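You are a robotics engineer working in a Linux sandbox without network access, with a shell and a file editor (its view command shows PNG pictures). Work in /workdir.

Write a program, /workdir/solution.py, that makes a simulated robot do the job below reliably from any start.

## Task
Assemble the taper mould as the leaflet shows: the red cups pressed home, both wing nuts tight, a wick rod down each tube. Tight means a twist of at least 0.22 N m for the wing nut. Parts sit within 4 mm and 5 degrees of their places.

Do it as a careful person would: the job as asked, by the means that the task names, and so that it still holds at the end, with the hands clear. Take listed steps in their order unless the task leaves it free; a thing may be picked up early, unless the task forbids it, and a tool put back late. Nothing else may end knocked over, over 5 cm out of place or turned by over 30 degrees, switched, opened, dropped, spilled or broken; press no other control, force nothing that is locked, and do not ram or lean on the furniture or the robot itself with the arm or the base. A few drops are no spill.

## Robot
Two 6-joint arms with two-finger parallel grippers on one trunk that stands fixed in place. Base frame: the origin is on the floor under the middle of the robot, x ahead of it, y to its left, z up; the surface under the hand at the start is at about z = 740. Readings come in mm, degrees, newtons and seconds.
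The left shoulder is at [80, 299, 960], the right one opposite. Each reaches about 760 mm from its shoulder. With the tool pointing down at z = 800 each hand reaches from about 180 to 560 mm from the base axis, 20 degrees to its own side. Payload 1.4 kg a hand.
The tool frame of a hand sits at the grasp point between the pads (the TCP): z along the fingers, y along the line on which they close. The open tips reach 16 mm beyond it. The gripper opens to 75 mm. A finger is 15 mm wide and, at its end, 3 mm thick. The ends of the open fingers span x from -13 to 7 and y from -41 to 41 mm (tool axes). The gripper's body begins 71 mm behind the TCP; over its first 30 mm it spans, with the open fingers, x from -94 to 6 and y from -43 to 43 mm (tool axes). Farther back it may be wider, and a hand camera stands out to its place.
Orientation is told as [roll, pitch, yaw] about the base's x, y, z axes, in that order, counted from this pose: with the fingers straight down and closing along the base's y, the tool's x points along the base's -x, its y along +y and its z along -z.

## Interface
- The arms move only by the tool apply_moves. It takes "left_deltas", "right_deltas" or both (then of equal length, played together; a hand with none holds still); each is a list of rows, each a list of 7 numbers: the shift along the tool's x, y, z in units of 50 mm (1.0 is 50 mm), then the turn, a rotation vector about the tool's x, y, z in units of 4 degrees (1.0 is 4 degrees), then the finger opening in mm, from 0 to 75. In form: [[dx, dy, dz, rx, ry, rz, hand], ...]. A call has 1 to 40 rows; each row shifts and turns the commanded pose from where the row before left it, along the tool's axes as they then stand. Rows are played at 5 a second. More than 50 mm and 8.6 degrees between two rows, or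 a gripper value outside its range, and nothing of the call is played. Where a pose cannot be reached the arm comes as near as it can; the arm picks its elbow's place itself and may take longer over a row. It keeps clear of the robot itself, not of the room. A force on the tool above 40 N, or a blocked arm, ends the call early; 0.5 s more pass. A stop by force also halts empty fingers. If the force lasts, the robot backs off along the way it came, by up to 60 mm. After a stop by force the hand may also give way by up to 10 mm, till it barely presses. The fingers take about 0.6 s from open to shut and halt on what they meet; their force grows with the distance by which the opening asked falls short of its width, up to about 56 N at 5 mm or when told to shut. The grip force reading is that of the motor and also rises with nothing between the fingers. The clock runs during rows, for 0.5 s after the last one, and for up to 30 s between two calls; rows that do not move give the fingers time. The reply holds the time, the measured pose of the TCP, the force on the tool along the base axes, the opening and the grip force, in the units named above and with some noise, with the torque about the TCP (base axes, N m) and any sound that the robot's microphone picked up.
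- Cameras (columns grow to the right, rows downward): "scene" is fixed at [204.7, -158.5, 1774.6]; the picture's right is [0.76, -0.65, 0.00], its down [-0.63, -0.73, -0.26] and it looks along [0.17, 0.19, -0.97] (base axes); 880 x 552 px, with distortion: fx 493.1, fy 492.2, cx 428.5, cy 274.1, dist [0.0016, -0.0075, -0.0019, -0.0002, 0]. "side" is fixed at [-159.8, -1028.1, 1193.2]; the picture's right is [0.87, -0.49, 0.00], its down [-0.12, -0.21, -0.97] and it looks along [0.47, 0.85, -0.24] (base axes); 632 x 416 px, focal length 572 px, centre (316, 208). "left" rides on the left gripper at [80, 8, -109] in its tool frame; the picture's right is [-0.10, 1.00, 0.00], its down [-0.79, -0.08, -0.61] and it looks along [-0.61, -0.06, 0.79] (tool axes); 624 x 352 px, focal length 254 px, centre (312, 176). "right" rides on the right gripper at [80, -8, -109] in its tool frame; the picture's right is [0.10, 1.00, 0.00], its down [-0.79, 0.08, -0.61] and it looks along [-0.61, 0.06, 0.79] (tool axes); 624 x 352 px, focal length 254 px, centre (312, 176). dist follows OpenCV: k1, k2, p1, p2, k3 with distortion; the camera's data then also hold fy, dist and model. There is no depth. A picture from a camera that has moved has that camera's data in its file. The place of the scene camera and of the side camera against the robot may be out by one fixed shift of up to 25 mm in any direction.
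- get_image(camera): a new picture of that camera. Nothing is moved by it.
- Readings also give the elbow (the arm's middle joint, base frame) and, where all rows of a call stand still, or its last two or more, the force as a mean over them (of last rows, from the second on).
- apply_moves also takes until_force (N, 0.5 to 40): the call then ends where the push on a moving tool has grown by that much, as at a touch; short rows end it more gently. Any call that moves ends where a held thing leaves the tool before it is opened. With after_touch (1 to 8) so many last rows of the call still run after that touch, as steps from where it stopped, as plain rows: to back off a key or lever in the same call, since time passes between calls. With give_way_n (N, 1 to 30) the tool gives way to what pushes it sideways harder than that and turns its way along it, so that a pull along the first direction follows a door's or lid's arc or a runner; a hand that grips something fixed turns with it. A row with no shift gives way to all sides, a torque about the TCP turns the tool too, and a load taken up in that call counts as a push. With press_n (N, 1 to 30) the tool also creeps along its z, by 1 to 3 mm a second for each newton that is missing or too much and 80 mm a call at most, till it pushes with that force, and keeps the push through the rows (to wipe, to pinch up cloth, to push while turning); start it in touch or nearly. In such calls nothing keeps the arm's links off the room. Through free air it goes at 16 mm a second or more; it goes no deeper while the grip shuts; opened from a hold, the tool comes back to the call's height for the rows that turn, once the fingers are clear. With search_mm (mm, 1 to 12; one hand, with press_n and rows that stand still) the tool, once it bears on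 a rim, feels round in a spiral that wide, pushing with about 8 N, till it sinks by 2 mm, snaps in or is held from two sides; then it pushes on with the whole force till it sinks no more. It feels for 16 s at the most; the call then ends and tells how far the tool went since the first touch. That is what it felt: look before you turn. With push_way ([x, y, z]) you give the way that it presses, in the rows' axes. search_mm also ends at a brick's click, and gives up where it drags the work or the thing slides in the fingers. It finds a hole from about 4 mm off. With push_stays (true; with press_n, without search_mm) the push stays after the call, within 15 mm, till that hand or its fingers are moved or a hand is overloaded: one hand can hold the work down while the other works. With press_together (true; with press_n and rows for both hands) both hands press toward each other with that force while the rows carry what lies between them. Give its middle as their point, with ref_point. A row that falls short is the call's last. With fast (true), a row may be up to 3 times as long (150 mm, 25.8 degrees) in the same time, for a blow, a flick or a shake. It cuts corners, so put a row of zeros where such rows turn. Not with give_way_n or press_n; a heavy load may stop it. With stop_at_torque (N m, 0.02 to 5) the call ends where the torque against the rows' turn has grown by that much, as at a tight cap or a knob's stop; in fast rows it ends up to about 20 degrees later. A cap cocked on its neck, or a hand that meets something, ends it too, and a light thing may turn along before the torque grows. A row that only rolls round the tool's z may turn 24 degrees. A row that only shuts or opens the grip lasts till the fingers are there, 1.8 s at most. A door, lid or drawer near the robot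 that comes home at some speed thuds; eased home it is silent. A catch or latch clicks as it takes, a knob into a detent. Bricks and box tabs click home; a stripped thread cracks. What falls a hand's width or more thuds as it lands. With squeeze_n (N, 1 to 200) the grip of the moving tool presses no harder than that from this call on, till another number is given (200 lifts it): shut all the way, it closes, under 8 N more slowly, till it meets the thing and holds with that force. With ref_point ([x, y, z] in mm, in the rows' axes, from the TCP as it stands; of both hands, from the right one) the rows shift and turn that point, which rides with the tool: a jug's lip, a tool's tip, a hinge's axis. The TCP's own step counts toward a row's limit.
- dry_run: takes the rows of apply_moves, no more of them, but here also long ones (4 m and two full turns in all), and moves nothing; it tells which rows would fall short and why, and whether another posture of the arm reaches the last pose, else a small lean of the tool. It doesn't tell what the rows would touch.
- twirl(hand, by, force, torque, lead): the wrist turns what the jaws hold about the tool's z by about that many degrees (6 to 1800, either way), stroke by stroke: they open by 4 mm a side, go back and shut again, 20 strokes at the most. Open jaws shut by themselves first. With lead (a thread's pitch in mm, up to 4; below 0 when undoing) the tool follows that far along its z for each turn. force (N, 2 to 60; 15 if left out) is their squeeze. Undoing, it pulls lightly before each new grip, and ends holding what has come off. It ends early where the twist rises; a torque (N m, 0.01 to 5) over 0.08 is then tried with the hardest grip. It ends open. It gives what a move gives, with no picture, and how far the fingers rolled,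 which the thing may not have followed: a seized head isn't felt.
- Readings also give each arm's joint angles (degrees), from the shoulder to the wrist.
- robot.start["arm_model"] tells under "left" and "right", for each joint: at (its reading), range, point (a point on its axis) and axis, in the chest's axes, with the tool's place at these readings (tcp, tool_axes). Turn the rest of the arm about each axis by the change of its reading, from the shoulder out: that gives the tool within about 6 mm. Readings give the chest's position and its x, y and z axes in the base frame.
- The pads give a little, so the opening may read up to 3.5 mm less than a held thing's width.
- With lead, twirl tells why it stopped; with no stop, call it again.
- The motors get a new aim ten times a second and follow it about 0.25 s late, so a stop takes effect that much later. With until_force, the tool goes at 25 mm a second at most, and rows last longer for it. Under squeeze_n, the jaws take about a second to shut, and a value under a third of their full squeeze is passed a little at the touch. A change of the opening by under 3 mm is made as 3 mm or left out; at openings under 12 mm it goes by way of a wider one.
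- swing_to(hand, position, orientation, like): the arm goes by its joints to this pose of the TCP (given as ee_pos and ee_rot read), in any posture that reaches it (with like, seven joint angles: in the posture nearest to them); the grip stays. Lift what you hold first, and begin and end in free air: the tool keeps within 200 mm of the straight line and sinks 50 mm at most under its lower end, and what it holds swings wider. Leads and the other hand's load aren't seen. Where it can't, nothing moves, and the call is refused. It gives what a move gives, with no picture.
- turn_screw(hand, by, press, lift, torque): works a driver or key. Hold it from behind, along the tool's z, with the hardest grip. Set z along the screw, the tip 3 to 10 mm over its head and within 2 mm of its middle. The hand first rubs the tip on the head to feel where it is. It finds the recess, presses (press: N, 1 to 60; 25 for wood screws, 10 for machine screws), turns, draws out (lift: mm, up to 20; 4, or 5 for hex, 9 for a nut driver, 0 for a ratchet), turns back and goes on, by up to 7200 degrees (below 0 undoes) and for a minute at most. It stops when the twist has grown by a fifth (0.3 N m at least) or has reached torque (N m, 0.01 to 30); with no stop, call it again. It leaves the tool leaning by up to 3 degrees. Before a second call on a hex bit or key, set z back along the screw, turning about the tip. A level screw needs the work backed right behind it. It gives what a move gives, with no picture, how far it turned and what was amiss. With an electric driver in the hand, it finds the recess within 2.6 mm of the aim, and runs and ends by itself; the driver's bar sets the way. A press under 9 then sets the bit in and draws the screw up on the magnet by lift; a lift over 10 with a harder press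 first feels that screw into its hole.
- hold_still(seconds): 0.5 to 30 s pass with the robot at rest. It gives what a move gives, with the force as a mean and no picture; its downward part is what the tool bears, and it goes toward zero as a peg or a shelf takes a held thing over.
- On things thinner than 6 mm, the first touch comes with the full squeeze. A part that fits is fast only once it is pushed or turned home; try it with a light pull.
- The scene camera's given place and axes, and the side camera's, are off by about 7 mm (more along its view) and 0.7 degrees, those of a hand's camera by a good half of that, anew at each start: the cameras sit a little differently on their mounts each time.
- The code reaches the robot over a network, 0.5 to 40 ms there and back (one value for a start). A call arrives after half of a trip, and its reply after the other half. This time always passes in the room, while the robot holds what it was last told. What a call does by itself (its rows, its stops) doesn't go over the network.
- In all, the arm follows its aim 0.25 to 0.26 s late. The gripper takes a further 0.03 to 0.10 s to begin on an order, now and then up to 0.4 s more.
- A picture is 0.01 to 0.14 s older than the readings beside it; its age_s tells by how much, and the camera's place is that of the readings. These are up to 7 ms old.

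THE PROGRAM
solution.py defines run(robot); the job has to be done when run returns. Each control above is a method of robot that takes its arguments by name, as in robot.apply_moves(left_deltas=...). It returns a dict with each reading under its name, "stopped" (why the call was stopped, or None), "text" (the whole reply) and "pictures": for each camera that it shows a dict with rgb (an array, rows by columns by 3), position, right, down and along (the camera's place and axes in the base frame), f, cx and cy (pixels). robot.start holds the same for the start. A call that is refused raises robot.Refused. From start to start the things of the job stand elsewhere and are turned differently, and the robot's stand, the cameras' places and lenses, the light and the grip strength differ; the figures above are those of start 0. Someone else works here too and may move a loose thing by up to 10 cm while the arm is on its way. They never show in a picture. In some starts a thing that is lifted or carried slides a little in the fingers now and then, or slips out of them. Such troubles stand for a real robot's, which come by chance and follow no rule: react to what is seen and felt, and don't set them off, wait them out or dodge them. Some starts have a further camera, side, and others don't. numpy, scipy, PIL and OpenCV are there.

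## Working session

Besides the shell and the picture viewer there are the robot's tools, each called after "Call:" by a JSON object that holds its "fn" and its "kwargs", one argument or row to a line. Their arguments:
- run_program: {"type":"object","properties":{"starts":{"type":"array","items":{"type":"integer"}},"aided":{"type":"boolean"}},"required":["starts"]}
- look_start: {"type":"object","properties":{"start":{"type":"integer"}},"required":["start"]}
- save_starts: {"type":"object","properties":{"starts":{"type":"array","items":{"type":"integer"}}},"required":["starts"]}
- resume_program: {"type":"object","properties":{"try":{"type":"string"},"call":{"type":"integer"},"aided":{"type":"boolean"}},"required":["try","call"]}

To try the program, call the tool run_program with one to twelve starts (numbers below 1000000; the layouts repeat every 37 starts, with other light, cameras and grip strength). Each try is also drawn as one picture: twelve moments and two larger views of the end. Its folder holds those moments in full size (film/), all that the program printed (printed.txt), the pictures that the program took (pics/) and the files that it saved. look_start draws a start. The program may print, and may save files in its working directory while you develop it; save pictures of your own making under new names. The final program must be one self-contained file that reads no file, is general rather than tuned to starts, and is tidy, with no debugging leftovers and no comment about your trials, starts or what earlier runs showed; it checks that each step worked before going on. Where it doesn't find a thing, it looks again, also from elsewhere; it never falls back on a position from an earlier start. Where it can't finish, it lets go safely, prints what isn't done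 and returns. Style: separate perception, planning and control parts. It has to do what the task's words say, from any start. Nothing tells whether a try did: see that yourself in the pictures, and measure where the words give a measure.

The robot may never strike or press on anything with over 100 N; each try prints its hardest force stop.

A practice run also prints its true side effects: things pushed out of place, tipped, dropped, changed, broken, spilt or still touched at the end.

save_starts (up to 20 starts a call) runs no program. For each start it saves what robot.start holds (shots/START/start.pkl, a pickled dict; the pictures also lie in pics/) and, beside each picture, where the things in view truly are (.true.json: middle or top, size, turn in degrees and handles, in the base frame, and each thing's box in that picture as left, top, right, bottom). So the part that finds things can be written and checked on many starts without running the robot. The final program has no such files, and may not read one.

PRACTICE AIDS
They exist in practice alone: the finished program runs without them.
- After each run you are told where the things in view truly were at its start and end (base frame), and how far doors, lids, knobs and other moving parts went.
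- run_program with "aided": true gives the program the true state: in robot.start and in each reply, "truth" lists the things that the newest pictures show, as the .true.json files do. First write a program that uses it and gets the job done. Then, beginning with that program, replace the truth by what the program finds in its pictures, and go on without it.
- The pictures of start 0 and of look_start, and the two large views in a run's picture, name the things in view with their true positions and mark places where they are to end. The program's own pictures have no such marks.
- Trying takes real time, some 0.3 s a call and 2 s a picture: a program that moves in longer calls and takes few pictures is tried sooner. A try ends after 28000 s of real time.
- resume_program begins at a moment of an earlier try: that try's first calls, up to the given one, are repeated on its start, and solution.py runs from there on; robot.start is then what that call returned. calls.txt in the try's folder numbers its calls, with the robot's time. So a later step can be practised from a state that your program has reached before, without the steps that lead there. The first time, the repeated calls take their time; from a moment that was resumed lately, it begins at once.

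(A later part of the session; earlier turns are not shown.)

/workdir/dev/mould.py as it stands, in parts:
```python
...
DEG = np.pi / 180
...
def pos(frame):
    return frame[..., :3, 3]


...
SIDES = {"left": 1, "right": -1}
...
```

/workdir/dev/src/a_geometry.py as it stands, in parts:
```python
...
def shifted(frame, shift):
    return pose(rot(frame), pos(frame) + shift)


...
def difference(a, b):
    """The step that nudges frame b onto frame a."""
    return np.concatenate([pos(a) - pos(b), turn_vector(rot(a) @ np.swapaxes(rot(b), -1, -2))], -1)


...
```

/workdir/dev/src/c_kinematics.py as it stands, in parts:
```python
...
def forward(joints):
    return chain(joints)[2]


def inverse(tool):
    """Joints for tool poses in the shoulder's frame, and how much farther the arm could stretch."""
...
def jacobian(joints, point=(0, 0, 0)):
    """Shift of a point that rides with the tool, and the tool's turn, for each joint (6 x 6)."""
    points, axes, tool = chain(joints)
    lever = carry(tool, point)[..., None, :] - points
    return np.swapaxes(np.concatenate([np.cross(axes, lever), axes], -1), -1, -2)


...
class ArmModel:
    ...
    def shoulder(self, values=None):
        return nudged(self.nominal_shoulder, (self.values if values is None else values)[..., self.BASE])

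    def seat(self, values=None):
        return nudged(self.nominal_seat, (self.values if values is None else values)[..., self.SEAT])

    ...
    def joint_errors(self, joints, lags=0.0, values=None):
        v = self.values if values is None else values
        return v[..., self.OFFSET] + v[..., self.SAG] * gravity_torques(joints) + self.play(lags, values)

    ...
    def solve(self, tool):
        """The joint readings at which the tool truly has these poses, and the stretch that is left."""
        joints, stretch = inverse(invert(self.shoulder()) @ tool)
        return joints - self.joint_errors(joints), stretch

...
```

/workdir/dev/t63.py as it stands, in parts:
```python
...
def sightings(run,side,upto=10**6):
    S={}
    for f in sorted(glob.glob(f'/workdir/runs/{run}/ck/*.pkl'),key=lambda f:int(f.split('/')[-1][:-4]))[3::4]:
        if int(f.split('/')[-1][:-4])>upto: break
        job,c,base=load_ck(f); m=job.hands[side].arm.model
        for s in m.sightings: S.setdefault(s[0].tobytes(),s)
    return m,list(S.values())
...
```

```bash
cd /workdir/dev; cat src/b_shapes.py; cat t68.py; cat t63.py; cat harness.py
```

```text
# ======================================================================================================
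# Shapes: the board, the parts and the hand, as convex pieces given by their vertices
# ======================================================================================================


def cylinder(radius, low, high, centre=(0, 0), sides=32):
    ring = radius * heading(np.arange(sides) * 2 * np.pi / sides) + (*centre, 0)
    return np.r_[ring + low * EZ, ring + high * EZ]


def slab(outline, thickness):
    """A flat piece with this outline in x and z."""
    return np.array([(x, y, z) for x, z in outline for y in (-thickness / 2, thickness / 2)], float)


def mirrored(outline):
    return [(-x, z) for x, z in outline]


def faces(piece):
    """The planes round a piece; a point's height over them is negative inside."""
    return np.unique(ConvexHull(piece).equations.round(4), axis=0)


def skin(pieces, step):
    """Points that lie about a step apart just under the surface."""
    points = []
    for piece in pieces:
        low, high, planes = piece.min(0), piece.max(0), faces(piece)
        counts = np.ceil((high - low) / step)
        inner = np.stack(grid(*(a + (np.arange(n) + 0.5) * (b - a) / n for a, b, n in zip(low, high, counts))), 1)
        height = (inner @ planes[:, :3].T + planes[:, 3]).max(1)
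        points.append(inner[(height <= 0) & (height > -step)])
    return np.concatenate(points)


def wireframe(pieces, step):
    """Points along the edges of the pieces, at most a step apart."""
    points = []
    for piece in pieces:
        hull = ConvexHull(piece)
        for face, (triangle, neighbours) in enumerate(zip(hull.simplices, hull.neighbors)):
            for corner, other in enumerate(neighbours):
                if other > face and norm(hull.equations[face] - hull.equations[other]) > 1e-6:
                    a, b = piece[np.delete(triangle, corner)]
                    points.append(np.linspace(a, b, int(norm(b - a) / step) + 2))
    return np.unique(np.concatenate(points).round(2), axis=0)


def bounds(pieces, margin=0.0):
    return np.array([(piece.min(0) - margin, piece.max(0) + margin) for piece in pieces]).reshape(-1, 2, 3)


TABLE_TOP, MAT_TOP, BASE_TOP, BLOCK_TOP, POST_TOP, STUD_TOP = 740.0, 753.0, 767.0, 777.0, 845.0, 871.0
THREAD_START, THREAD_END, THREAD_PITCH = 866.0, 858.3, 1.25  # heights of a nut's hub
SOCKETS, STUDS, RACK_HOLES = (-78.0, -26.0, 26.0, 78.0), (-132.0, 132.0), (-96.0, -26.0, 44.0, 116.0)
BOARD = corners((-150, -380, TABLE_TOP), (170, 380, MAT_TOP))
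MAT = corners((-145, -375, TABLE_TOP), (165, 375, MAT_TOP - 0.8))
BASE = corners((-39.6, -149.6, MAT_TOP), (39.6, 149.6, BASE_TOP - 0.8))
BLOCK = corners((-28, -110, BASE_TOP), (28, 110, BLOCK_TOP))
RACK = corners((-114.7, -333, MAT_TOP), (129.7, -307, 798))
RESTS = [corners((94, y - 5, MAT_TOP), (160, y + 5, 767)) for y in (-102, 102)]
PEGS = [(x, 320, 8.5, 772) for x in (-95, -25, 45, 115)] + [(x, -225, 3, 762) for x in (-39, 59)]
POSTS = [cylinder(radius, BASE_TOP, top, (0, y), 12) for y in STUDS for radius, top in ((8, POST_TOP), (4, STUD_TOP))]

# Colour contrasts: weights of log R, G, B whose sum is lower on the thing than round it.
GREEN, OFF_GREEN, RED, BLUE = (2, -2, 0), (-1, 2, -1), (-1, 1, 0), (1, 0, -1)
BRASS, WOOD, DARK, BRIGHT = (-0.5, -0.5, 1), (-2, 2, 0), (0.4, 0.4, 0.4), (0, 0, -0.8)
LIT_WOOD, HOLE_IN_WOOD, MIRROR = (-0.8, 0, 0), (0.8, 0, 0), (0, 0, -1.2)


@dataclass(eq=False)
class Kind:
    """A kind of part. Its z is the axis that points up in the finished mould."""

    name: str
    count: int
    colour: tuple
    pieces: list
    rests: list  # the directions of the part that can point up when it lies on something level
    round: bool = False  # alike at any turn about z; the others are alike after half a turn
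    grain: float = 3.0  # the size of the smallest features that tell its pose
    coloured: float = 0.94  # the share of its width that shows its colour; a tube's sides mirror the table
    stout: int = None  # how many of its pieces, from the first on, are more than a wire

    def __post_init__(self):
        self.vertices = np.concatenate(self.pieces)
        shown = [piece * (self.coloured, self.coloured, 1) for piece in self.pieces[:self.stout]]
        self.skin = skin(shown, 0.7 * self.grain).astype(np.float32)
        self.wires = wireframe(self.pieces, 6).astype(np.float32)
        self.body = wireframe(self.pieces[:self.stout], 6)
        self.middle = self.skin.mean(0)
        self.radius = norm(self.body - self.middle).max()


@dataclass(eq=False)
class Part:
    kind: Kind
    frame: np.ndarray
    views: list = field(default_factory=list)  # the latest pictures that show it where it is
    place: int = None  # the number of its place, once it is in the mould
    sharp: bool = False  # whether its pose has been fitted to these views
    assurance: float = 0.0  # how sure it is which end of a cup is the open one, up to 1
    clarity: float = 1.0  # the share of its outline that the views show where it was fitted
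    fast: bool = False  # whether a cup has been pressed home, a nut tightened, or a rod put in for good
    checked: bool = False  # whether it has been seen in its place since it was last handled
    doubts: int = 0  # how many looks in a row have shown it there, but not as it should sit

    @property
    def slack(self):
        return self.place is not None and self.kind in (CUP, NUT, ROD) and not self.fast

    @property
    def doubtful(self):
        """A patch of the table's wood may pass for a nut by its colour, but not by its outline."""
        return self.kind is NUT and self.place is None and self.clarity < 0.45

    @property
    def middle(self):
        return carry(self.frame, self.kind.middle)

    @property
    def pieces(self):
        return [carry(self.frame, piece) for piece in self.kind.pieces]

    @property
    def tilt(self):
        return angle_between(axis_of(self.frame), EZ)

    def overlap(self, other):
        """The share of this part that lies inside another."""
        points = carry(invert(other.frame) @ self.frame, self.kind.skin)
        heights = [(points @ planes[:, :3].T + planes[:, 3]).max(1) for planes in map(faces, other.kind.pieces)]
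        return (np.min(heights, 0) < 1).mean()


WING = [(7.9, -2.9), (14.9, 0.2), (18.95, 8.1), (17, 15.4), (11.7, 14.2), (7.3, 6.2)]
HUB = np.r_[cylinder(8.4, -5.3, 0, sides=20)[:20], cylinder(7.2, 0, 6.3, sides=20)[20:]]
FLAG, FLAG_TAB = [(14.9, -7), (14.9, 4.6), (9, 10.65)], [(10.6, -7), (4.9, -14.3)]
PLATE_OUTLINE = [(i * x, j * y) for x, y in ((150, 17), (145, 22)) for i in (-1, 1) for j in (-1, 1)]

CUP = Kind("cup", 4, RED, [cylinder(16, -15, 15)], [EZ, EX], round=True)
TUBE = Kind("tube", 4, BRIGHT, [cylinder(12, -41, 41)], [EZ, EX], round=True, coloured=0.65)
PLATE = Kind("guide plate", 1, BRIGHT, [np.array([(x, y, z) for x, y in PLATE_OUTLINE for z in (-4.0, 4.0)])], [EZ],
             grain=8.0, coloured=1.0)
NUT = Kind("wing nut", 2, BRASS, [HUB, slab(WING, 3.1), slab(mirrored(WING), 3.1)],
           unit([EZ, (0, 0.875, -0.485), (0.27, 0.96, -0.09), (-0.27, 0.96, -0.09)]), grain=2.0, coloured=1.0)
ROD = Kind("wick rod", 4, BLUE, [slab(FLAG + mirrored(FLAG), 5.5), slab(FLAG_TAB + mirrored(FLAG_TAB), 5),
                                 cylinder(1.5, -103.3, -14, sides=8)], unit([EY, (1, 0, 0.14)]), grain=2.0, stout=2)
KINDS = (PLATE, CUP, ROD, NUT, TUBE)
ORDER = (CUP, TUBE, PLATE, NUT, ROD)  # as on the leaflet
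PLACES = {
    CUP: [pose(position=(0, y, BASE_TOP + 15)) for y in SOCKETS],
    TUBE: [pose(position=(0, y, 826.0)) for y in SOCKETS],
    PLATE: [pose(about(EZ, np.pi / 2), (0, 0, POST_TOP + 4))],
    NUT: [pose(position=(0, y, THREAD_START)) for y in STUDS],
    ROD: [pose(position=(0, y, 874.0)) for y in SOCKETS],
}

# A finger by its levels from the tip on: z, the x of its back, its thickness. Its front is flat.
FINGER_LEVELS = ((16, -3, 2.5), (12.5, -7.5, 3), (-12, -30, 7.5), (-50, -64, 25), (-71, -88, 25))
FINGER_FRONT = 6.0
FINGER_PAD = np.array([(x, 0, z) for z, back, _ in FINGER_LEVELS[:3] for x in (back, FINGER_FRONT)])
FINGER_OUTLINE = np.array([(6.18, 21.56, -46), (6.09, 7.54, -12.35), (5.8, 2.94, 14.57), (5.3, 0.35, 16.48),
                           (-7.43, -0.46, 12.56), (-44.06, 1.66, -28)])
HAND_BODY = [corners((-94, -43, -90), (6, 43, -68)), cylinder(32, -196, -90, (-44, 0), 10)]
WIDE_OPEN = 75.0


def finger_pieces(opening):
    return [np.array([(x, side * (opening / 2 + y), z) for z, back, thickness in levels
                      for x in (back, FINGER_FRONT) for y in (0, thickness)])
            for side in (1, -1) for levels in (FINGER_LEVELS[:3], FINGER_LEVELS[2:])]


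def hand_pieces(opening):
    return finger_pieces(opening) + HAND_BODY


def camera_pieces(seat):
    housing = carry(seat, corners((-14, -14, -26), (14, 14, 1)))
    return [housing, np.r_[corners((-20, -7, -124), (-18, 7, -108)), carry(seat, corners((-7, 0, -26), (7, 8, -12)))]]


PLATFORM = corners((-250, -420, 810), (160, 420, 893))


def link_pieces(shoulder, points):
    """Rough boxes round the arm's links, from the points of its joints."""
    cube, joints = corners((-38, -38, -38), (38, 38, 38)), carry(shoulder, points)
    return [np.r_[cube + a, cube + b] for a, b in zip(joints[1:4], joints[2:5])] + [1.6 * cube + joints[4]]
import sys,json
from harness import *
from scipy.optimize import least_squares
from t63 import sightings
np.set_printoptions(precision=2)
def fit(m,S,mode,s0,base0,show=False):
    J,L,C,W=map(np.array,zip(*S)); R=np.linalg.cholesky(W+1e-9*np.eye(6)).swapaxes(1,2)
    U=np.r_[1e-3,1e-3,1e-3,1,1,1]
    def step(q,s,lam):
        A=jacobian(q)*U[:,None]; return (A.swapaxes(1,2)@np.linalg.solve(A@A.swapaxes(1,2)+lam**2*np.eye(6),(np.r_[s,0,0,0]*U)[None,:,None]))[...,0]
    def true(z,J,L):
        v=m.EXPECTED+z[:30]*m.SPREAD; s=z[30:33]*15; lam=z[33]*0.02
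        if mode=='none': return J+m.joint_errors(J,L,v)
        if mode=='before': q=inverse(shifted(forward(J),s))[0]
        if mode=='lin_r': q=J+step(J,s,lam)
        if mode=='lin_t':
            q=J
            for _ in range(6): q=J+step(q,s,lam)
        if mode=='const': q=J
        return q+m.joint_errors(q,L,v)
    def cam(z):
        v=m.EXPECTED+z[:30]*m.SPREAD
        return m.shoulder(v)@forward(true(z,J,L))@m.seat(v)
    def res(z):
        v=m.EXPECTED+z[:30]*m.SPREAD
        return np.r_[(R@difference(C,cam(z))[...,None]).ravel(),z,(v[m.SEAT]-m.values[m.SEAT])/m.SPREAD[m.SEAT]*20]
    z=np.r_[(m.values-m.EXPECTED)/m.SPREAD,s0/15,1.]; z[:3]-=s0/m.SPREAD[:3]*(mode!='none')
    r=least_squares(res,z,loss='soft_l1',f_scale=2)
    e=difference(C,cam(r.x)); v=m.EXPECTED+r.x[:30]*m.SPREAD
    print(f'  {mode:6s} cost {r.cost:.0f} rms',np.sqrt((e[:,:3]**2).mean(0)),'shift',r.x[30:33]*15,'lam %.3f'%(r.x[33]*.02),'base',v[:3].round(1),(v[3:6]/DEG),'off',(v[6:12]/DEG).round(1))
    if show: print(r.x[:30].reshape(5,6)); print(np.c_[(J/DEG).round(),e[:,:3].round(1)])
if __name__=='__main__':
    for a in sys.argv[1:]:
        run,side,n,sx=a.split(':')
        m,S=sightings(run,side,int(n)); print(run,side,len(S))
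        for mode in ('none','before','lin_r','lin_t'): fit(m,S,mode,np.array([float(sx),0,0]),None)
"""offline model residuals: t63.py RUN side ck"""
import sys,glob
from harness import *
from scipy.optimize import least_squares
def sightings(run,side,upto=10**6):
    S={}
    for f in sorted(glob.glob(f'/workdir/runs/{run}/ck/*.pkl'),key=lambda f:int(f.split('/')[-1][:-4]))[3::4]:
        if int(f.split('/')[-1][:-4])>upto: break
        job,c,base=load_ck(f); m=job.hands[side].arm.model
        for s in m.sightings: S.setdefault(s[0].tobytes(),s)
    return m,list(S.values())
if __name__=='__main__':
    run,side=sys.argv[1:3]; m,S=sightings(run,side,int(sys.argv[3]))
    pickle.dump((m,S),open('/workdir/tmp/S.pkl','wb'))
    J,L,C,W=map(np.array,zip(*S)); R=np.linalg.cholesky(W+1e-9*np.eye(6)).swapaxes(1,2)
    def res(z):
        v=m.EXPECTED+z*m.SPREAD
        return np.r_[(R@difference(C,m.camera(J,L,v))[...,None]).ravel(),z,(v[m.SEAT]-m.values[m.SEAT])/m.SPREAD[m.SEAT]*20]
    r=least_squares(res,(m.values-m.EXPECTED)/m.SPREAD,loss='soft_l1',f_scale=2)
    print(r.x.reshape(5,6)); v=m.EXPECTED+r.x*m.SPREAD; print(v.reshape(5,6)[1:4]/DEG*10)
    for j,l,c in zip(J,L,C):
        e=difference(c,m.camera(j,l,v)); sl=m._camera_slopes(j,l)[:,m.OFFSET]
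        print((j/DEG).round().astype(int),'lag',l/DEG,'e',e/[1,1,1,DEG,DEG,DEG],'dq',(np.linalg.solve(sl,e)/DEG).round(2).tolist())
"""dev harness: logging, checkpoints, truth comparison"""
import gzip,sys,pickle,time,os,traceback,functools
sys.path.insert(0,'/workdir/dev')
import importlib.util,shutil
if not os.path.exists('mould.py') and os.getcwd()!='/workdir': shutil.copy('/workdir/dev/mould.py','mould_used.py')
import mould
from mould import *
cv2.setNumThreads(1)
np.set_printoptions(precision=1,suppress=True,linewidth=220)
NAME={'cup':CUP,'tube':TUBE,'nut':NUT,'rod':ROD,'plate':PLATE}
KN={k.name:k for k in KINDS}
Kind.__reduce__=lambda self:(kind_named,(self.name,))
def kind_named(n): return KN[n]
class St: cap=3000; calls=0; t=0; truth=[]; base=None; log=None; rec=[]; nv=0; job=None
def log(*a):
    if St.log is None: St.log=open('log.txt','w')
    print(f'{St.calls:4d} {St.t:4.0f}',*a,file=St.log,flush=True)
class Spy:
    def __init__(s,r): s.r=r; s.start=r.start; s.Refused=r.Refused; s.note(r.start)
    def note(s,rep):
        St.t=rep.get('t',St.t) or St.t
        T=rep.get('truth')
        if T is not None and St.base is not None:
            T=T['things'] if isinstance(T,dict) else T
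            St.truth=[(next((k for n,k in NAME.items() if n in t['name']),None),np.array(t['centre'])-St.base,t['yaw'],t['tilt']) for t in T]
    def __getattr__(s,n):
        if n=='r': raise AttributeError
        f=getattr(s.r,n)
        def g(**k):
            rep=f(**k); St.calls+=1; s.note(rep)
            snd=[l for l in rep['text'].split('\n') if l.startswith('heard')]
            snd+=[l[:150] for l in rep['text'].split('\n') if 'reach' in l or 'short' in l]
            if St.t>St.cap: raise RuntimeError('time cap')
            if snd or rep.get('stopped'): log('   !!',rep.get('stopped') or '',*snd)
            return rep
        return g
    def __reduce__(s): return (int,(0,))
def centre(kind,frame): V=kind.vertices; return carry(frame,(V.min(0)+V.max(0))/2)
def vs_truth(kind,frame):
    c=centre(kind,frame); L=[t for t in St.truth if t[0] is kind]
    s=f'{kind.name.split()[-1]} {c} tilt {angle_between(axis_of(frame),EZ)/DEG:.0f}'
    if L:
        t=min(L,key=lambda t:norm(t[1]-c))
        if norm(t[1]-c)<40: s+=f' err {c-t[1]} ttilt {t[3]} tyaw {t[2]:.0f}'
    return s
def state(a):
    return f'tcp {pos(a.tool)} sl {slant(a.tool)/DEG:.0f} F {a.force} M {(a.moment*100).round().astype(int)} w {a.width} g {a.grip_force:.0f}'
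def safe(f,*a,**k):
    try: f(*a,**k)
    except Exception as e: log('LOGERR',repr(e))
def wrap(cls,name,after=None,before=None):
    if not hasattr(cls,name): return
    f=getattr(cls,name)
    @functools.wraps(f)
    def g(self,*a,**k):
        if before: safe(before,self,*a,**k)
        t0=time.process_time(); r=f(self,*a,**k); St.cpu=time.process_time()-t0
        if after: safe(after,self,r,*a,**k)
        return r
    setattr(cls,name,g)
def held(h): return ' held '+vs_truth(h.part.kind,h.arm.tool@invert(h.grip)) if h.part else ''
def after_observe(h,v,*a,**k):
    if v is None: log('  LOOK FAILED'); return
    f=getattr(v,'fit',None); s=f'  look{St.nv} {h.arm.side[0]} '+(f'{f.found}/{f.sought} s{f.surprise:.0f} m{pos(v.camera@invert(h.arm.model.seat()))-pos(h.arm.tool)}' if f else '')+f' cpu{St.cpu:.1f}'
    if h.part and hasattr(v,'held'): s+=f' hf {v.held.found}/{v.held.sought} s{v.held.surprise:.0f} d{difference(v.held.frame,invert(h.grip))/[1,1,1,DEG,DEG,DEG]}'+held(h)
    log(s+' n='+''.join(str(len(h.workspace.loose(k))) for k in(CUP,TUBE,PLATE,NUT,ROD)))
    os.makedirs('views',exist_ok=True)
    w=copy.copy(v); w.likenesses={}; w.rgb=cv2.imencode('.png',v.rgb)[1]; w.free=cv2.imencode('.png',v.free)[1]
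    w.side,w.width,w.seat,w.tool,w.truth=h.arm.side,h.arm.width,h.arm.model.seat(),h.arm.tool,St.truth
    w.hold=(h.part.kind,h.grip) if h.part else None; w.parts=[(p.kind,p.frame,p.place) for p in h.workspace.parts]
    pickle.dump(w,open(f'views/{St.nv:03d}.pkl','wb')); St.nv+=1
def load_view(path):
    w=pickle.load(open(path,'rb')); w.rgb=cv2.imdecode(w.rgb,1); w.free=cv2.imdecode(w.free,0); return w
def after_play(a,r,*x,**k): St.rec.append((St.calls,St.t,a.side,a.command,a.joints,a.bias.copy(),a.force,a.moment,a.width,a.tool))
def checkpoint(job,*a,**k):
    if not St.ck: return
    os.makedirs('ck',exist_ok=True)
    for h in job.hands.values(): h.arm.reply={k:v for k,v in h.arm.reply.items() if k!='pictures'}
    with gzip.open(f'ck/{St.calls}.pkl','wb',compresslevel=1) as f: f.write(pickle.dumps((job,St.calls,St.base)))
    log('checkpoint',St.calls)
St.ck=True
View.__getstate__=lambda v:{**v.__dict__,'likenesses':{}}
def load_ck(path):
    b=open(path,'rb').read(); job,c,base=pickle.loads(gzip.decompress(b) if b[:2]==b'\x1f\x8b' else b); W=job.workspace
    if not hasattr(job.planner,'used_rests'):
        job.planner.used_rests=[]
        for h in job.hands.values(): h.place=None; h.failures=0; h.arm.sounds=''
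        for p in W.parts: p.fast=p.__dict__.get('tight',False) or (p.kind is CUP and p.place is not None)
    if not hasattr(W,'lost'): W.lost={}; W.held=next((h.part for h in job.hands.values() if h.part),None); job.unsurveyed=[]
    if not hasattr(W,'sought'): W.sought=None
    for p in W.parts:
        if 'checked' not in p.__dict__ and p.place is not None: p.checked=True; p.fast=p.fast or p.kind is ROD
    return job,c,base
def go(job,begin=False,kinds=ORDER):
    try:
        if begin: job.begin()
        mould.ORDER=tuple(kinds); job.work(); done=not any(job.left(k) for k in kinds); job.end(); log('DONE' if done else 'NOT DONE'); print('done',done)
    except Exception as e:
        log(traceback.format_exc()); print(repr(e))
    inventory(job); finish()
def resume(robot,path):
    job,St.calls,St.base=load_ck(path); job.robot=Spy(robot)
    for h in job.hands.values(): h.arm.robot=job.robot
    return job
def finish(): pickle.dump(St.rec,open('rec.pkl','wb')); log('cpu',round(time.process_time()))
def install():
    wrap(Hand,'observe',after_observe); wrap(Arm,'play',after_play)
    wrap(Arm,'settle',lambda a,r,g,p=(0,0,0),**k:log('  settled',carry(a.tool,p)-carry(g,p),state(a)))
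    wrap(Arm,'sink',lambda a,r,g,p=(0,0,0),*x,**k:log('  sunk',carry(a.tool,p)-carry(g,p),state(a)))
    wrap(Hand,'grasp',lambda h,r,p:log(' took',state(h.arm)),lambda h,p:log('TAKE',p.side,vs_truth(p.part.kind,p.part.frame),f'cost {p.cost:.1f} slant {slant(p.tool)/DEG:.0f} open {p.opening:.0f}'))
    wrap(Planner,'revised',lambda P,r,p:log('  revised',vs_truth(p.part.kind,p.part.frame)))
    wrap(Planner,'plan_taking',lambda P,r,*a,**k:log(f'planned cpu{St.cpu:.1f} {r.cost:.1f}'))
    wrap(Planner,'plan_putting',lambda P,r,s,p,g,*a:log(f' PUT {r.place}{"" if r.for_good else "w"} cost {r.cost:.1f} cpu{St.cpu:.1f}',*( (pos(r.goal),f'slant {slant(r.goal@g)/DEG:.0f}') if r.goal is not None else ())))
    wrap(Planner,'plan_riddance',lambda P,r,s,p,g:log(f' RIDDANCE cost {r.cost:.1f}',pos(r.goal),f'slant {slant(r.goal@g)/DEG:.0f}'))
    wrap(Hand,'holds_back',lambda h,r,g:log('  holds back',r,state(h.arm)))
    wrap(Hand,'press_home',lambda h,r,*a,**k:log('  pressed',state(h.arm)))
    wrap(Hand,'stir',lambda h,r,g,rad:log('  stirred',rad,f'{h.height_over(g):.1f}',state(h.arm)))
    wrap(Job,'inspect',lambda j,r,p,*a,**k:log(' inspected',p))
    wrap(Workspace,'_shown_in_place',lambda W,r,p,v:log(f'  confirm {p.kind.name} yaw {yaw_of(p.frame)/DEG:.0f} ev '+' '.join('%.2f'%x for x in r),vs_truth(p.kind,p.frame)) if p in W.parts or min(r)>.4 else None)
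    wrap(Arm,'push',lambda a,r,f,*x,**k:log('  pushed',f,state(a)))
    def conf(W,r,p,v):
        if hasattr(p,'check'):
            (sh,q),f=p.check; log(f'  confirm {p.kind.name} yaw {yaw_of(f.frame)/DEG:.0f} ev {sh:.2f} {q:.2f} fit {f.found}/{f.sought} d{difference(f.frame,p.frame)/[1,1,1,DEG,DEG,DEG]}',vs_truth(p.kind,p.frame))
    wrap(Workspace,'lose',None,lambda W,p:log('  LOSE',vs_truth(p.kind,p.frame)))
    wrap(Job,'search',lambda j,r,k:log(' searched',k.name,'missing',j.workspace.missing(k)),lambda j,k:log('SEARCH',k.name))
    wrap(Planner,'plan_turning',lambda P,r,n:log(f'TURN {r.side} lean {r.lean/DEG:.0f} cost {r.cost:.1f}'))
    wrap(NutTurner,'stroke',lambda t,r,s:log('  stroke',r,f'roll {t.roll/DEG:.0f} yaw {yaw_of(t.nut.frame)/DEG:.0f}',vs_truth(NUT,t.nut.frame),f'tcpz {pos(t.arm.tool)[2]:.1f}'))
    wrap(NutTurner,'wrench',lambda t,r:log('  wrenched',r,state(t.arm)),lambda t:log('  wrench',state(t.arm)))
    wrap(Job,'step',lambda j,r,k:checkpoint(j)); wrap(Job,'recover',lambda j,r,k:checkpoint(j))
    mould.print=lambda *a:log('INTERR' if 'again' in str(a[0]) else 'SAYS',*a)
    wrap(Hand,'let_go',lambda h,r,*a,**k:log('  let go',vs_truth(r.kind,r.frame),state(h.arm)))
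def spy(robot):
    T=robot.start.get('truth')
    if T is not None:
        T=T['things'] if isinstance(T,dict) else T
        c=[t for t in T if t['name']=='guide plate'][0]['centre']; St.base=np.array([c[0]-127,c[1],0.])
    return Spy(robot)
def inventory(job):
    for p in job.workspace.parts: log('   *',p.place,vs_truth(p.kind,p.frame))
```

```bash
cd /workdir/dev; ls /workdir/runs | grep '^030'; cat > t69.py <<'EOF'
import sys,json
from harness import *
from scipy.optimize import least_squares
from t63 import sightings
np.set_printoptions(precision=1)
def fit(m,S,mode,q0):
    J,L,C,W=map(np.array,zip(*S)); R=np.linalg.cholesky(W+1e-9*np.eye(6)).swapaxes(1,2)
    U=np.r_[1e-3,1e-3,1e-3,1,1,1]
    def step(q,s,lam):
        A=jacobian(q)*U[:,None]; return (A.swapaxes(1,2)@np.linalg.solve(A@A.swapaxes(1,2)+lam**2*np.eye(6),(np.r_[s,0,0,0]*U)[None,:,None]))[...,0]
    def shift(z):
        v=m.EXPECTED+z[:30]*m.SPREAD
        return pos(forward(q0))-pos(forward(q0+v[6:12]))+z[30:33]*(15 if mode.endswith('free') else 1e-3)
    def true(z,J,L):
        v=m.EXPECTED+z[:30]*m.SPREAD; s=shift(z); lam=z[33]*0.02
        if mode=='none': return J+m.joint_errors(J,L,v)
        if mode.startswith('before'): q=inverse(shifted(forward(J),s))[0]
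        else: q=J+step(J,s,lam)
        return q+m.joint_errors(q,L,v)
    def cam(z):
        v=m.EXPECTED+z[:30]*m.SPREAD
        return m.shoulder(v)@forward(true(z,J,L))@m.seat(v)
    def res(z):
        v=m.EXPECTED+z[:30]*m.SPREAD
        return np.r_[(R@difference(C,cam(z))[...,None]).ravel(),z,(v[m.SEAT]-m.values[m.SEAT])/m.SPREAD[m.SEAT]*20]
    z=np.r_[(m.values-m.EXPECTED)/m.SPREAD,0,0,0,1.]; z[:3]-=shift(z)/m.SPREAD[:3]*(mode!='none')
    r=least_squares(res,z,loss='soft_l1',f_scale=2,max_nfev=40)
    e=difference(C,cam(r.x)); v=m.EXPECTED+r.x[:30]*m.SPREAD
    print(f'  {mode:10s} cost {r.cost:4.0f} shift',shift(r.x),'extra',r.x[30:33]*15,'lam %.3f'%(r.x[33]*.02),'base',v[:3].round(1),'off',(v[6:12]/DEG).round(1),flush=True)
for run in sys.argv[1:]:
    for side in SIDES:
        m,S=sightings(run,side,400); print(run,side,len(S))
        q0=np.array([0,0,0,0,0,0.])
        for mode in ('none','before','lin','linfree'): fit(m,S,mode,q0)
EOF
export OMP_NUM_THREADS=1; (python3 t69.py 030_start123 030_start140 030_start129 > /workdir/tmp/a.txt &  python3 t69.py 030_start141 030_start142 030_start139 > /workdir/tmp/b.txt; wait); cat /workdir/tmp/a.txt /workdir/tmp/b.txt
```

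```text
030_start123
030_start124
030_start128
030_start129
030_start134
030_start135
030_start139
030_start140
030_start141
030_start142
030_start143
030_start147
030_start123 left 25
  none       cost   50 shift [ 7.5 -2.1 -1.2] extra [0. 0. 0.] lam -0.000 base [-2.  -0.8 -4.2] off [-0.2  0.1  0.   1.8  0.2 -2.7]
  before     cost   50 shift [ 7.6 -0.9 -1.3] extra [-0.  0. -0.] lam 0.000 base [-9.6  0.1 -3.2] off [-0.5  0.1  0.   1.8  0.3 -2.8]
  lin        cost   49 shift [ 7.2 -1.6 -0.8] extra [-0.  0. -0.] lam 0.000 base [-9.2  0.4 -2.8] off [-0.3  0.1  0.1  1.7  0.3 -2.8]
  linfree    cost   48 shift [ 6.4 -2.3 -2.9] extra [-1.  -0.  -2.1] lam 0.008 base [-8.4  1.1 -0.8] off [-0.2  0.1  0.1  1.7  0.3 -2.8]
030_start123 right 52
  none       cost  865 shift [ 37.2  -4.5 -14.4] extra [0. 0. 0.] lam 0.000 base [26.9 -4.1 -8.2] off [-0.3  0.1 -1.1 10.2  2.5  2. ]
  before     cost  834 shift [ 34.8  -1.8 -14.1] extra [-0.  0. -0.] lam 0.000 base [-8.4 -2.2  4.8] off [-0.8  1.6 -2.2 10.9  2.1  2.1]
  lin        cost  620 shift [40.9 -6.6 -6.1] extra [ 0. -0.  0.] lam 0.000 base [-9.3  2.2  2.1] off [0.5 1.2 0.5 9.7 2.2 1.8]
  linfree    cost  613 shift [39.6 -8.9  2.2] extra [-0.2 -4.4  8.4] lam -0.000 base [-7.8  4.1 -5.5] off [-0.1  1.1  0.3  9.5  2.1  1.7]
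030_start140 left 58
  none       cost  108 shift [ 7.5 -2.   1.1] extra [0. 0. 0.] lam -0.000 base [ 19.2 -16.2  -3.6] off [-0.3  0.2  0.5  1.3  0.4 -2.8]
  before     cost  115 shift [ 7.  -2.1  1.1] extra [-0.  0. -0.] lam 0.000 base [ 12.  -14.   -4.8] off [-0.3  0.3  0.3  1.4  0.4 -2.8]
  lin        cost   93 shift [ 7.8 -3.4  1.8] extra [-0.  0. -0.] lam 0.010 base [ 12.1 -13.3  -5. ] off [ 0.   0.1  0.7  1.2  0.4 -2.8]
  linfree    cost   90 shift [ 9.9 -5.2 -6.7] extra [ 1.8 -2.9 -8.4] lam 0.006 base [ 10.  -11.6   3.4] off [-0.3  0.   0.7  1.2  0.4 -2.8]
030_start140 right 31
  none       cost   75 shift [-14.   -0.4   2.1] extra [0. 0. 0.] lam -0.000 base [ -6.1 -15.1   0.7] off [-0.5  0.4 -0.3 -2.9 -0.1 -3.7]
  before     cost   76 shift [-13.6   0.7   2.3] extra [ 0.  0. -0.] lam 0.000 base [  7.8 -15.9  -1.7] off [-0.7  0.3 -0.2 -2.9 -0.2 -3.6]
  lin        cost   63 shift [-13.   -3.4   2.5] extra [ 0. -0. -0.] lam 0.014 base [  8.  -11.2  -1.6] off [ 0.2  0.2 -0.  -3.  -0.1 -3.7]
  linfree    cost   62 shift [-13.2  -6.4  -1. ] extra [ 0.  -5.6 -3.7] lam 0.017 base [ 8.  -8.2  2. ] off [-0.4  0.2 -0.  -3.1 -0.1 -3.6]
030_start129 left 79
  none       cost  206 shift [15.1  4.7 -3.6] extra [0. 0. 0.] lam -0.000 base [  9.1 -29.1  -5.3] off [ 0.9  0.3 -0.3  4.  -2.3  1.8]
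  before     cost  164 shift [16.4  2.4 -3.5] extra [ 0. -0.  0.] lam 0.000 base [ -6.6 -31.4  -2.7] off [ 1.6  0.2 -0.1  4.1 -2.3  1.8]
  lin        cost  118 shift [15.4  2.7 -2.2] extra [-0.  0. -0.] lam 0.008 base [ -4.8 -32.2  -1.9] off [ 1.5  0.3  0.1  3.7 -2.4  1.9]
  linfree    cost  116 shift [13.4  2.9 -4.5] extra [-2.5 -2.  -2.2] lam 0.020 base [ -2.8 -32.3   0.1] off [ 0.9  0.2  0.2  3.7 -2.4  1.9]
030_start129 right 19
  none       cost   26 shift [ 6.7 -1.  -0.6] extra [0. 0. 0.] lam -0.000 base [  7.3 -34.7  -1.7] off [ 0.6  0.4 -0.1  1.8 -0.9 -1.6]
  before     cost   26 shift [ 6.7 -1.8 -0.5] extra [ 0.  0. -0.] lam -0.000 base [  0.6 -32.9  -1.3] off [ 0.8  0.4 -0.1  1.8 -0.9 -1.6]
  lin        cost   26 shift [ 6.3 -2.  -0.5] extra [-0. -0. -0.] lam 0.000 base [  1.1 -32.6  -1. ] off [ 0.9  0.4 -0.2  1.7 -0.9 -1.6]
  linfree    cost   25 shift [ 2.  -8.5 -3.1] extra [-4.6 -7.4 -2.8] lam 0.000 base [  5.4 -26.    1.6] off [ 0.7  0.4 -0.1  1.7 -0.9 -1.6]
030_start141 left 33
  none       cost   37 shift [ 1.2  5.6 -1.4] extra [0. 0. 0.] lam 0.000 base [-0.2 13.3 -4.2] off [ 0.3  0.2 -0.4  0.7 -1.6  2.6]
  before     cost   37 shift [ 1.2  5.1 -1.4] extra [-0. -0. -0.] lam -0.000 base [-1.4  8.1 -2.8] off [ 0.4  0.2 -0.4  0.7 -1.6  2.6]
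  lin        cost   37 shift [ 1.2  4.7 -1.3] extra [-0. -0.  0.] lam 0.000 base [-1.4  8.5 -2.8] off [ 0.5  0.2 -0.4  0.7 -1.6  2.6]
  linfree    cost   37 shift [ 1.1  2.6 -4. ] extra [-0.1 -2.9 -2.7] lam -0.000 base [-1.3 10.6 -0.1] off [ 0.3  0.2 -0.4  0.7 -1.6  2.6]
030_start141 right 54
  none       cost   67 shift [7.  3.4 0.5] extra [0. 0. 0.] lam 0.000 base [ 4.7 11.5 -2.3] off [ 0.1  0.1  0.4  1.3 -0.8  2.1]
  before     cost   68 shift [7.1 2.9 0.5] extra [ 0. -0. -0.] lam 0.000 base [-2.3  8.6 -3. ] off [ 0.3  0.1  0.3  1.4 -0.8  2.1]
  lin        cost   66 shift [7.1 1.4 1. ] extra [ 0. -0.  0.] lam 0.000 base [-2.3 10.2 -3.1] off [ 0.7  0.2  0.4  1.3 -0.8  2.1]
  linfree    cost   65 shift [11.6 -4.   0.3] extra [ 4.7 -7.1 -0.8] lam 0.000 base [-6.8 15.6 -2.3] off [ 0.2  0.2  0.4  1.3 -0.8  2.1]
030_start142 left 38
  none       cost   62 shift [-10.7   2.4   3.8] extra [0. 0. 0.] lam 0.000 base [-30.9 -13.9   0.6] off [ 0.7  0.6 -0.  -2.4 -2.4 -2.1]
  before     cost   61 shift [-10.8   1.4   3.8] extra [ 0. -0. -0.] lam 0.000 base [-20.1 -15.2  -3.3] off [ 0.9  0.6 -0.  -2.5 -2.3 -2.1]
  lin        cost   60 shift [-10.6  -1.4   4.1] extra [ 0. -0.  0.] lam 0.010 base [-20.1 -12.5  -3.3] off [ 1.6  0.6  0.1 -2.5 -2.4 -2.1]
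  linfree    cost   59 shift [-9.6 -5.9  3.7] extra [ 1.  -7.8 -0.4] lam -0.000 base [-20.9  -7.9  -2.9] off [ 0.8  0.6  0.1 -2.5 -2.3 -2.1]
030_start142 right 53
  none       cost   72 shift [2.6 6.2 2. ] extra [0. 0. 0.] lam -0.000 base [-14.4 -11.2  -2.4] off [ 0.9  0.7  0.1  0.6 -3.6 -0.7]
  before     cost   72 shift [2.6 5.8 2.1] extra [-0. -0. -0.] lam 0.000 base [-17.  -16.9  -4.4] off [ 1.   0.8  0.   0.7 -3.6 -0.7]
  lin        cost   71 shift [2.7 4.7 2.3] extra [-0. -0. -0.] lam 0.015 base [-17.  -15.7  -4.5] off [ 1.3  0.7  0.1  0.6 -3.6 -0.7]
  linfree    cost   71 shift [ 4.   2.6 -0.4] extra [ 1.4 -3.5 -2.6] lam 0.018 base [-18.4 -13.7  -1.9] off [ 0.9  0.7  0.1  0.6 -3.6 -0.7]
030_start139 left 39
  none       cost   52 shift [-9.8 -0.4 -1.7] extra [0. 0. 0.] lam -0.000 base [-18.3   4.3  -3.4] off [-0.4  0.  -0.8 -1.6  0.9  0.5]
  before     cost   53 shift [-9.9  0.6 -1.7] extra [0. 0. 0.] lam 0.000 base [-8.3  3.8 -1.6] off [-0.7  0.  -0.8 -1.6  0.9  0.5]
  lin        cost   47 shift [-10.1   1.6  -0.6] extra [ 0.  0. -0.] lam 0.011 base [-7.8  2.4 -1.7] off [-0.9  0.1 -0.6 -1.8  0.9  0.5]
  linfree    cost   47 shift [-9.5  3.7 -1.9] extra [ 0.7  3.8 -1.4] lam 0.012 base [-8.5  0.3 -0.4] off [-0.5  0.2 -0.6 -1.8  0.9  0.5]
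030_start139 right 52
  none       cost   83 shift [-8.1  1.8  5.5] extra [0. 0. 0.] lam -0.000 base [-20.1   5.9   0. ] off [-0.4  0.5  0.5 -2.4  0.3  1.6]
  before     cost   83 shift [-8.1  1.1  5.3] extra [-0. -0. -0.] lam 0.000 base [-11.8   4.8  -5.3] off [-0.2  0.4  0.6 -2.4  0.3  1.6]
  lin        cost   79 shift [-8.1  0.3  5.6] extra [-0.  0. -0.] lam 0.000 base [-11.4   5.6  -5.2] off [-0.   0.4  0.6 -2.5  0.3  1.5]
  linfree    cost   78 shift [-7.   1.  -0.5] extra [ 1.  -0.7 -6.6] lam 0.000 base [-12.6   4.9   1.2] off [-0.4  0.5  0.7 -2.6  0.3  1.5]
```

```bash
cd /workdir/dev; cp -r src src_030; cp mould.py mould_030.py; cat ed.py; cat src/a_geometry.py | sed -n 1,127p; grep -n "joint_errors\|raised(\|\.solve(\|strain(\|SAFE_BEND\|LEAST_BEND" src/*.py | grep -v "linalg"
```

```text
def sub(p,*pairs):
    p=p if '/' in p else '/workdir/dev/src/'+p.replace('.py','')+'.py'
    s=open(p).read()
    for a,b in zip(pairs[::2],pairs[1::2]):
        assert s.count(a)>=1,(p,a); s=s.replace(a,b,1)
    open(p,'w').write(s)
def between(p,a,b,new):
    p=p if '/' in p else '/workdir/dev/src/'+p.replace('.py','')+'.py'
    s=open(p).read(); i=s.index(a); j=len(s) if b is None else s.index(b,i+1); open(p,'w').write(s[:i]+new+s[j:])
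"""Assembles the taper mould: cups, tubes, guide plate, wing nuts, wick rods, in the leaflet's order.

The parts of this file: geometry, kinematics, perception, planning, control, and the job itself.
Lengths are in mm and angles in radians. Unless a name says otherwise, places are told in the board's
frame: the origin lies under the middle of the mould base, y runs along the mould and z is the height
above the floor. A pose is a 4 x 4 matrix.
"""
import copy
from collections import Counter
from dataclasses import dataclass, field

import cv2
import numpy as np
from scipy.spatial import ConvexHull
from scipy.spatial.transform import Rotation

# ======================================================================================================
# Geometry
# ======================================================================================================

DEG = np.pi / 180
EX, EY, EZ = np.eye(3)


def norm(v):
    return np.linalg.norm(v, axis=-1)


def unit(v):
    v = np.asarray(v, float)
    return v / (norm(v)[..., None] + 1e-12)


def angle_between(a, b):
    return np.arccos(np.clip((unit(a) * unit(b)).sum(-1), -1, 1))


def turn(vector):
    """Rotation matrices of rotation vectors."""
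    vector = np.array(vector, float)
    return Rotation.from_rotvec(vector.reshape(-1, 3)).as_matrix().reshape(vector.shape[:-1] + (3, 3))


def turn_vector(matrix):
    return Rotation.from_matrix(np.array(matrix).reshape(-1, 3, 3)).as_rotvec().reshape(matrix.shape[:-2] + (3,))


def about(axis, angle):
    return turn(np.asarray(angle, float)[..., None] * axis)


def pose(rotation=np.eye(3), position=(0, 0, 0)):
    rotation, position = np.asarray(rotation, float), np.asarray(position, float)
    result = np.zeros(np.broadcast_shapes(rotation.shape[:-2], position.shape[:-1]) + (4, 4))
    result[..., :3, :3], result[..., :3, 3], result[..., 3, 3] = rotation, position, 1
    return result


def rot(frame):
    return frame[..., :3, :3]


def pos(frame):
    return frame[..., :3, 3]


def axis_of(frame):
    return frame[..., :3, 2]


def yaw_of(frame):
    return np.arctan2(frame[..., 1, 0], frame[..., 0, 0])


def invert(frame):
    back = np.swapaxes(rot(frame), -1, -2)
    return pose(back, -(back @ pos(frame)[..., None])[..., 0])


def carry(frame, points):
    """Points given in a frame, told in the frame's parent."""
    points = np.asarray(points, float)
    if points.ndim == 1:
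        return rot(frame) @ points + pos(frame)
    return points @ np.swapaxes(rot(frame), -1, -2) + pos(frame)[..., None, :]


def shifted(frame, shift):
    return pose(rot(frame), pos(frame) + shift)


def nudged(frame, step):
    """A frame shifted by step[:3] and turned about its own origin by step[3:], along the parent's axes."""
    return pose(turn(step[..., 3:]) @ rot(frame), pos(frame) + step[..., :3])


def difference(a, b):
    """The step that nudges frame b onto frame a."""
    return np.concatenate([pos(a) - pos(b), turn_vector(rot(a) @ np.swapaxes(rot(b), -1, -2))], -1)


def blend(a, b, share):
    return nudged(a, np.asarray(share, float)[..., None] * difference(b, a))


def swing(a, b):
    """The shortest rotation that takes direction a to direction b."""
    normal = np.cross(unit(a), unit(b))
    if norm(normal) < 1e-9:
        normal = np.cross(a, EX if abs(unit(a)[0]) < 0.9 else EY)
    return turn(unit(normal) * angle_between(a, b))


def heading(angle):
    angle = np.asarray(angle, float)
    return np.stack([np.cos(angle), np.sin(angle), np.zeros_like(angle)], -1)


def grid(*axes):
    """All combinations of the values, as one flat array for each axis."""
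    return [a.ravel() for a in np.meshgrid(*axes, indexing="ij")]


def corners(low, high):
    return np.stack(grid(*zip(low, high)), 1).astype(float)


src/c_kinematics.py:112:    def joint_errors(self, joints, lags=0.0, values=None):
src/c_kinematics.py:117:        return self.shoulder(values) @ forward(joints + self.joint_errors(joints, lags, values))
src/c_kinematics.py:125:        return joints - self.joint_errors(joints), stretch
src/h_clearance.py:9:LEAST_BEND, SAFE_BEND = 10 * DEG, 22 * DEG
src/h_clearance.py:55:    points, axes, tool = chain(joints + model.joint_errors(joints, 0.0))
src/h_clearance.py:64:def strain(model, joints):
src/h_clearance.py:66:    both = np.stack([joints, joints + model.joint_errors(joints, 0.0)])
src/h_clearance.py:69:    costs = np.maximum(1 - np.minimum(margin, bend - SAFE_BEND) / (12 * DEG), 0) ** 2 + LAST_RESORT * (bend < SAFE_BEND)
src/h_clearance.py:70:    return np.where((margin > 0) & (bend > LEAST_BEND), costs, np.inf)
src/h_clearance.py:82:def raised(joints, heights):
src/h_clearance.py:87:        lack = np.maximum((UPPER_ARM + FOREARM) * (1 - np.cos(SAFE_BEND / 2)) - stretch, 0)
src/h_clearance.py:105:    postures = raised(direct[:, None] + 0 * heights[:, None], heights + 0 * direct[:, :1])
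src/h_clearance.py:111:    return raised(direct[np.r_[0 * climb, np.arange(count), 0 * sink - 1].astype(int)], np.r_[climb, arch, sink])[1:]
src/i_plans.py:200:        joints[:, live] = model.solve(shifted(tools[live], np.array([0, 0.4, 1])[:, None, None] * rise * EZ))[0]
src/i_plans.py:201:        costs[live] += strain(model, joints[0, live]) + strain(model, joints[2, live]) / 2 + joints[0, live, 5] ** 2 / 5
src/i_plans.py:442:            best = min(best, (cost[0], side, self.models[side].solve(tools[row[0]])[0]), key=lambda entry: entry[0])
src/m_arm.py:66:        errors = self.model.joint_errors(joints)
src/m_arm.py:138:        joints = self.model.solve(tools)[0]
src/m_arm.py:152:            aimed = self.model.solve(goal)[0]
src/m_arm.py:174:        path, stretch = self.model.solve(blend(self.tool, goal, np.arange(count + 1) / count))
src/n_hand.py:54:        self.travel(raised(self.arm.model.solve(tool)[0], np.array(height)), opening)
src/o_nuts.py:20:        return self.arm.model.solve(self.plan.tools(pos(self.nut.frame) + lift * EZ, rolls))[0]
src/p_job.py:48:            hand.travel(raised(model.solve(pose(rotation @ FINGERS_DOWN, place))[0], np.array(0.0)), WIDE_OPEN)
```

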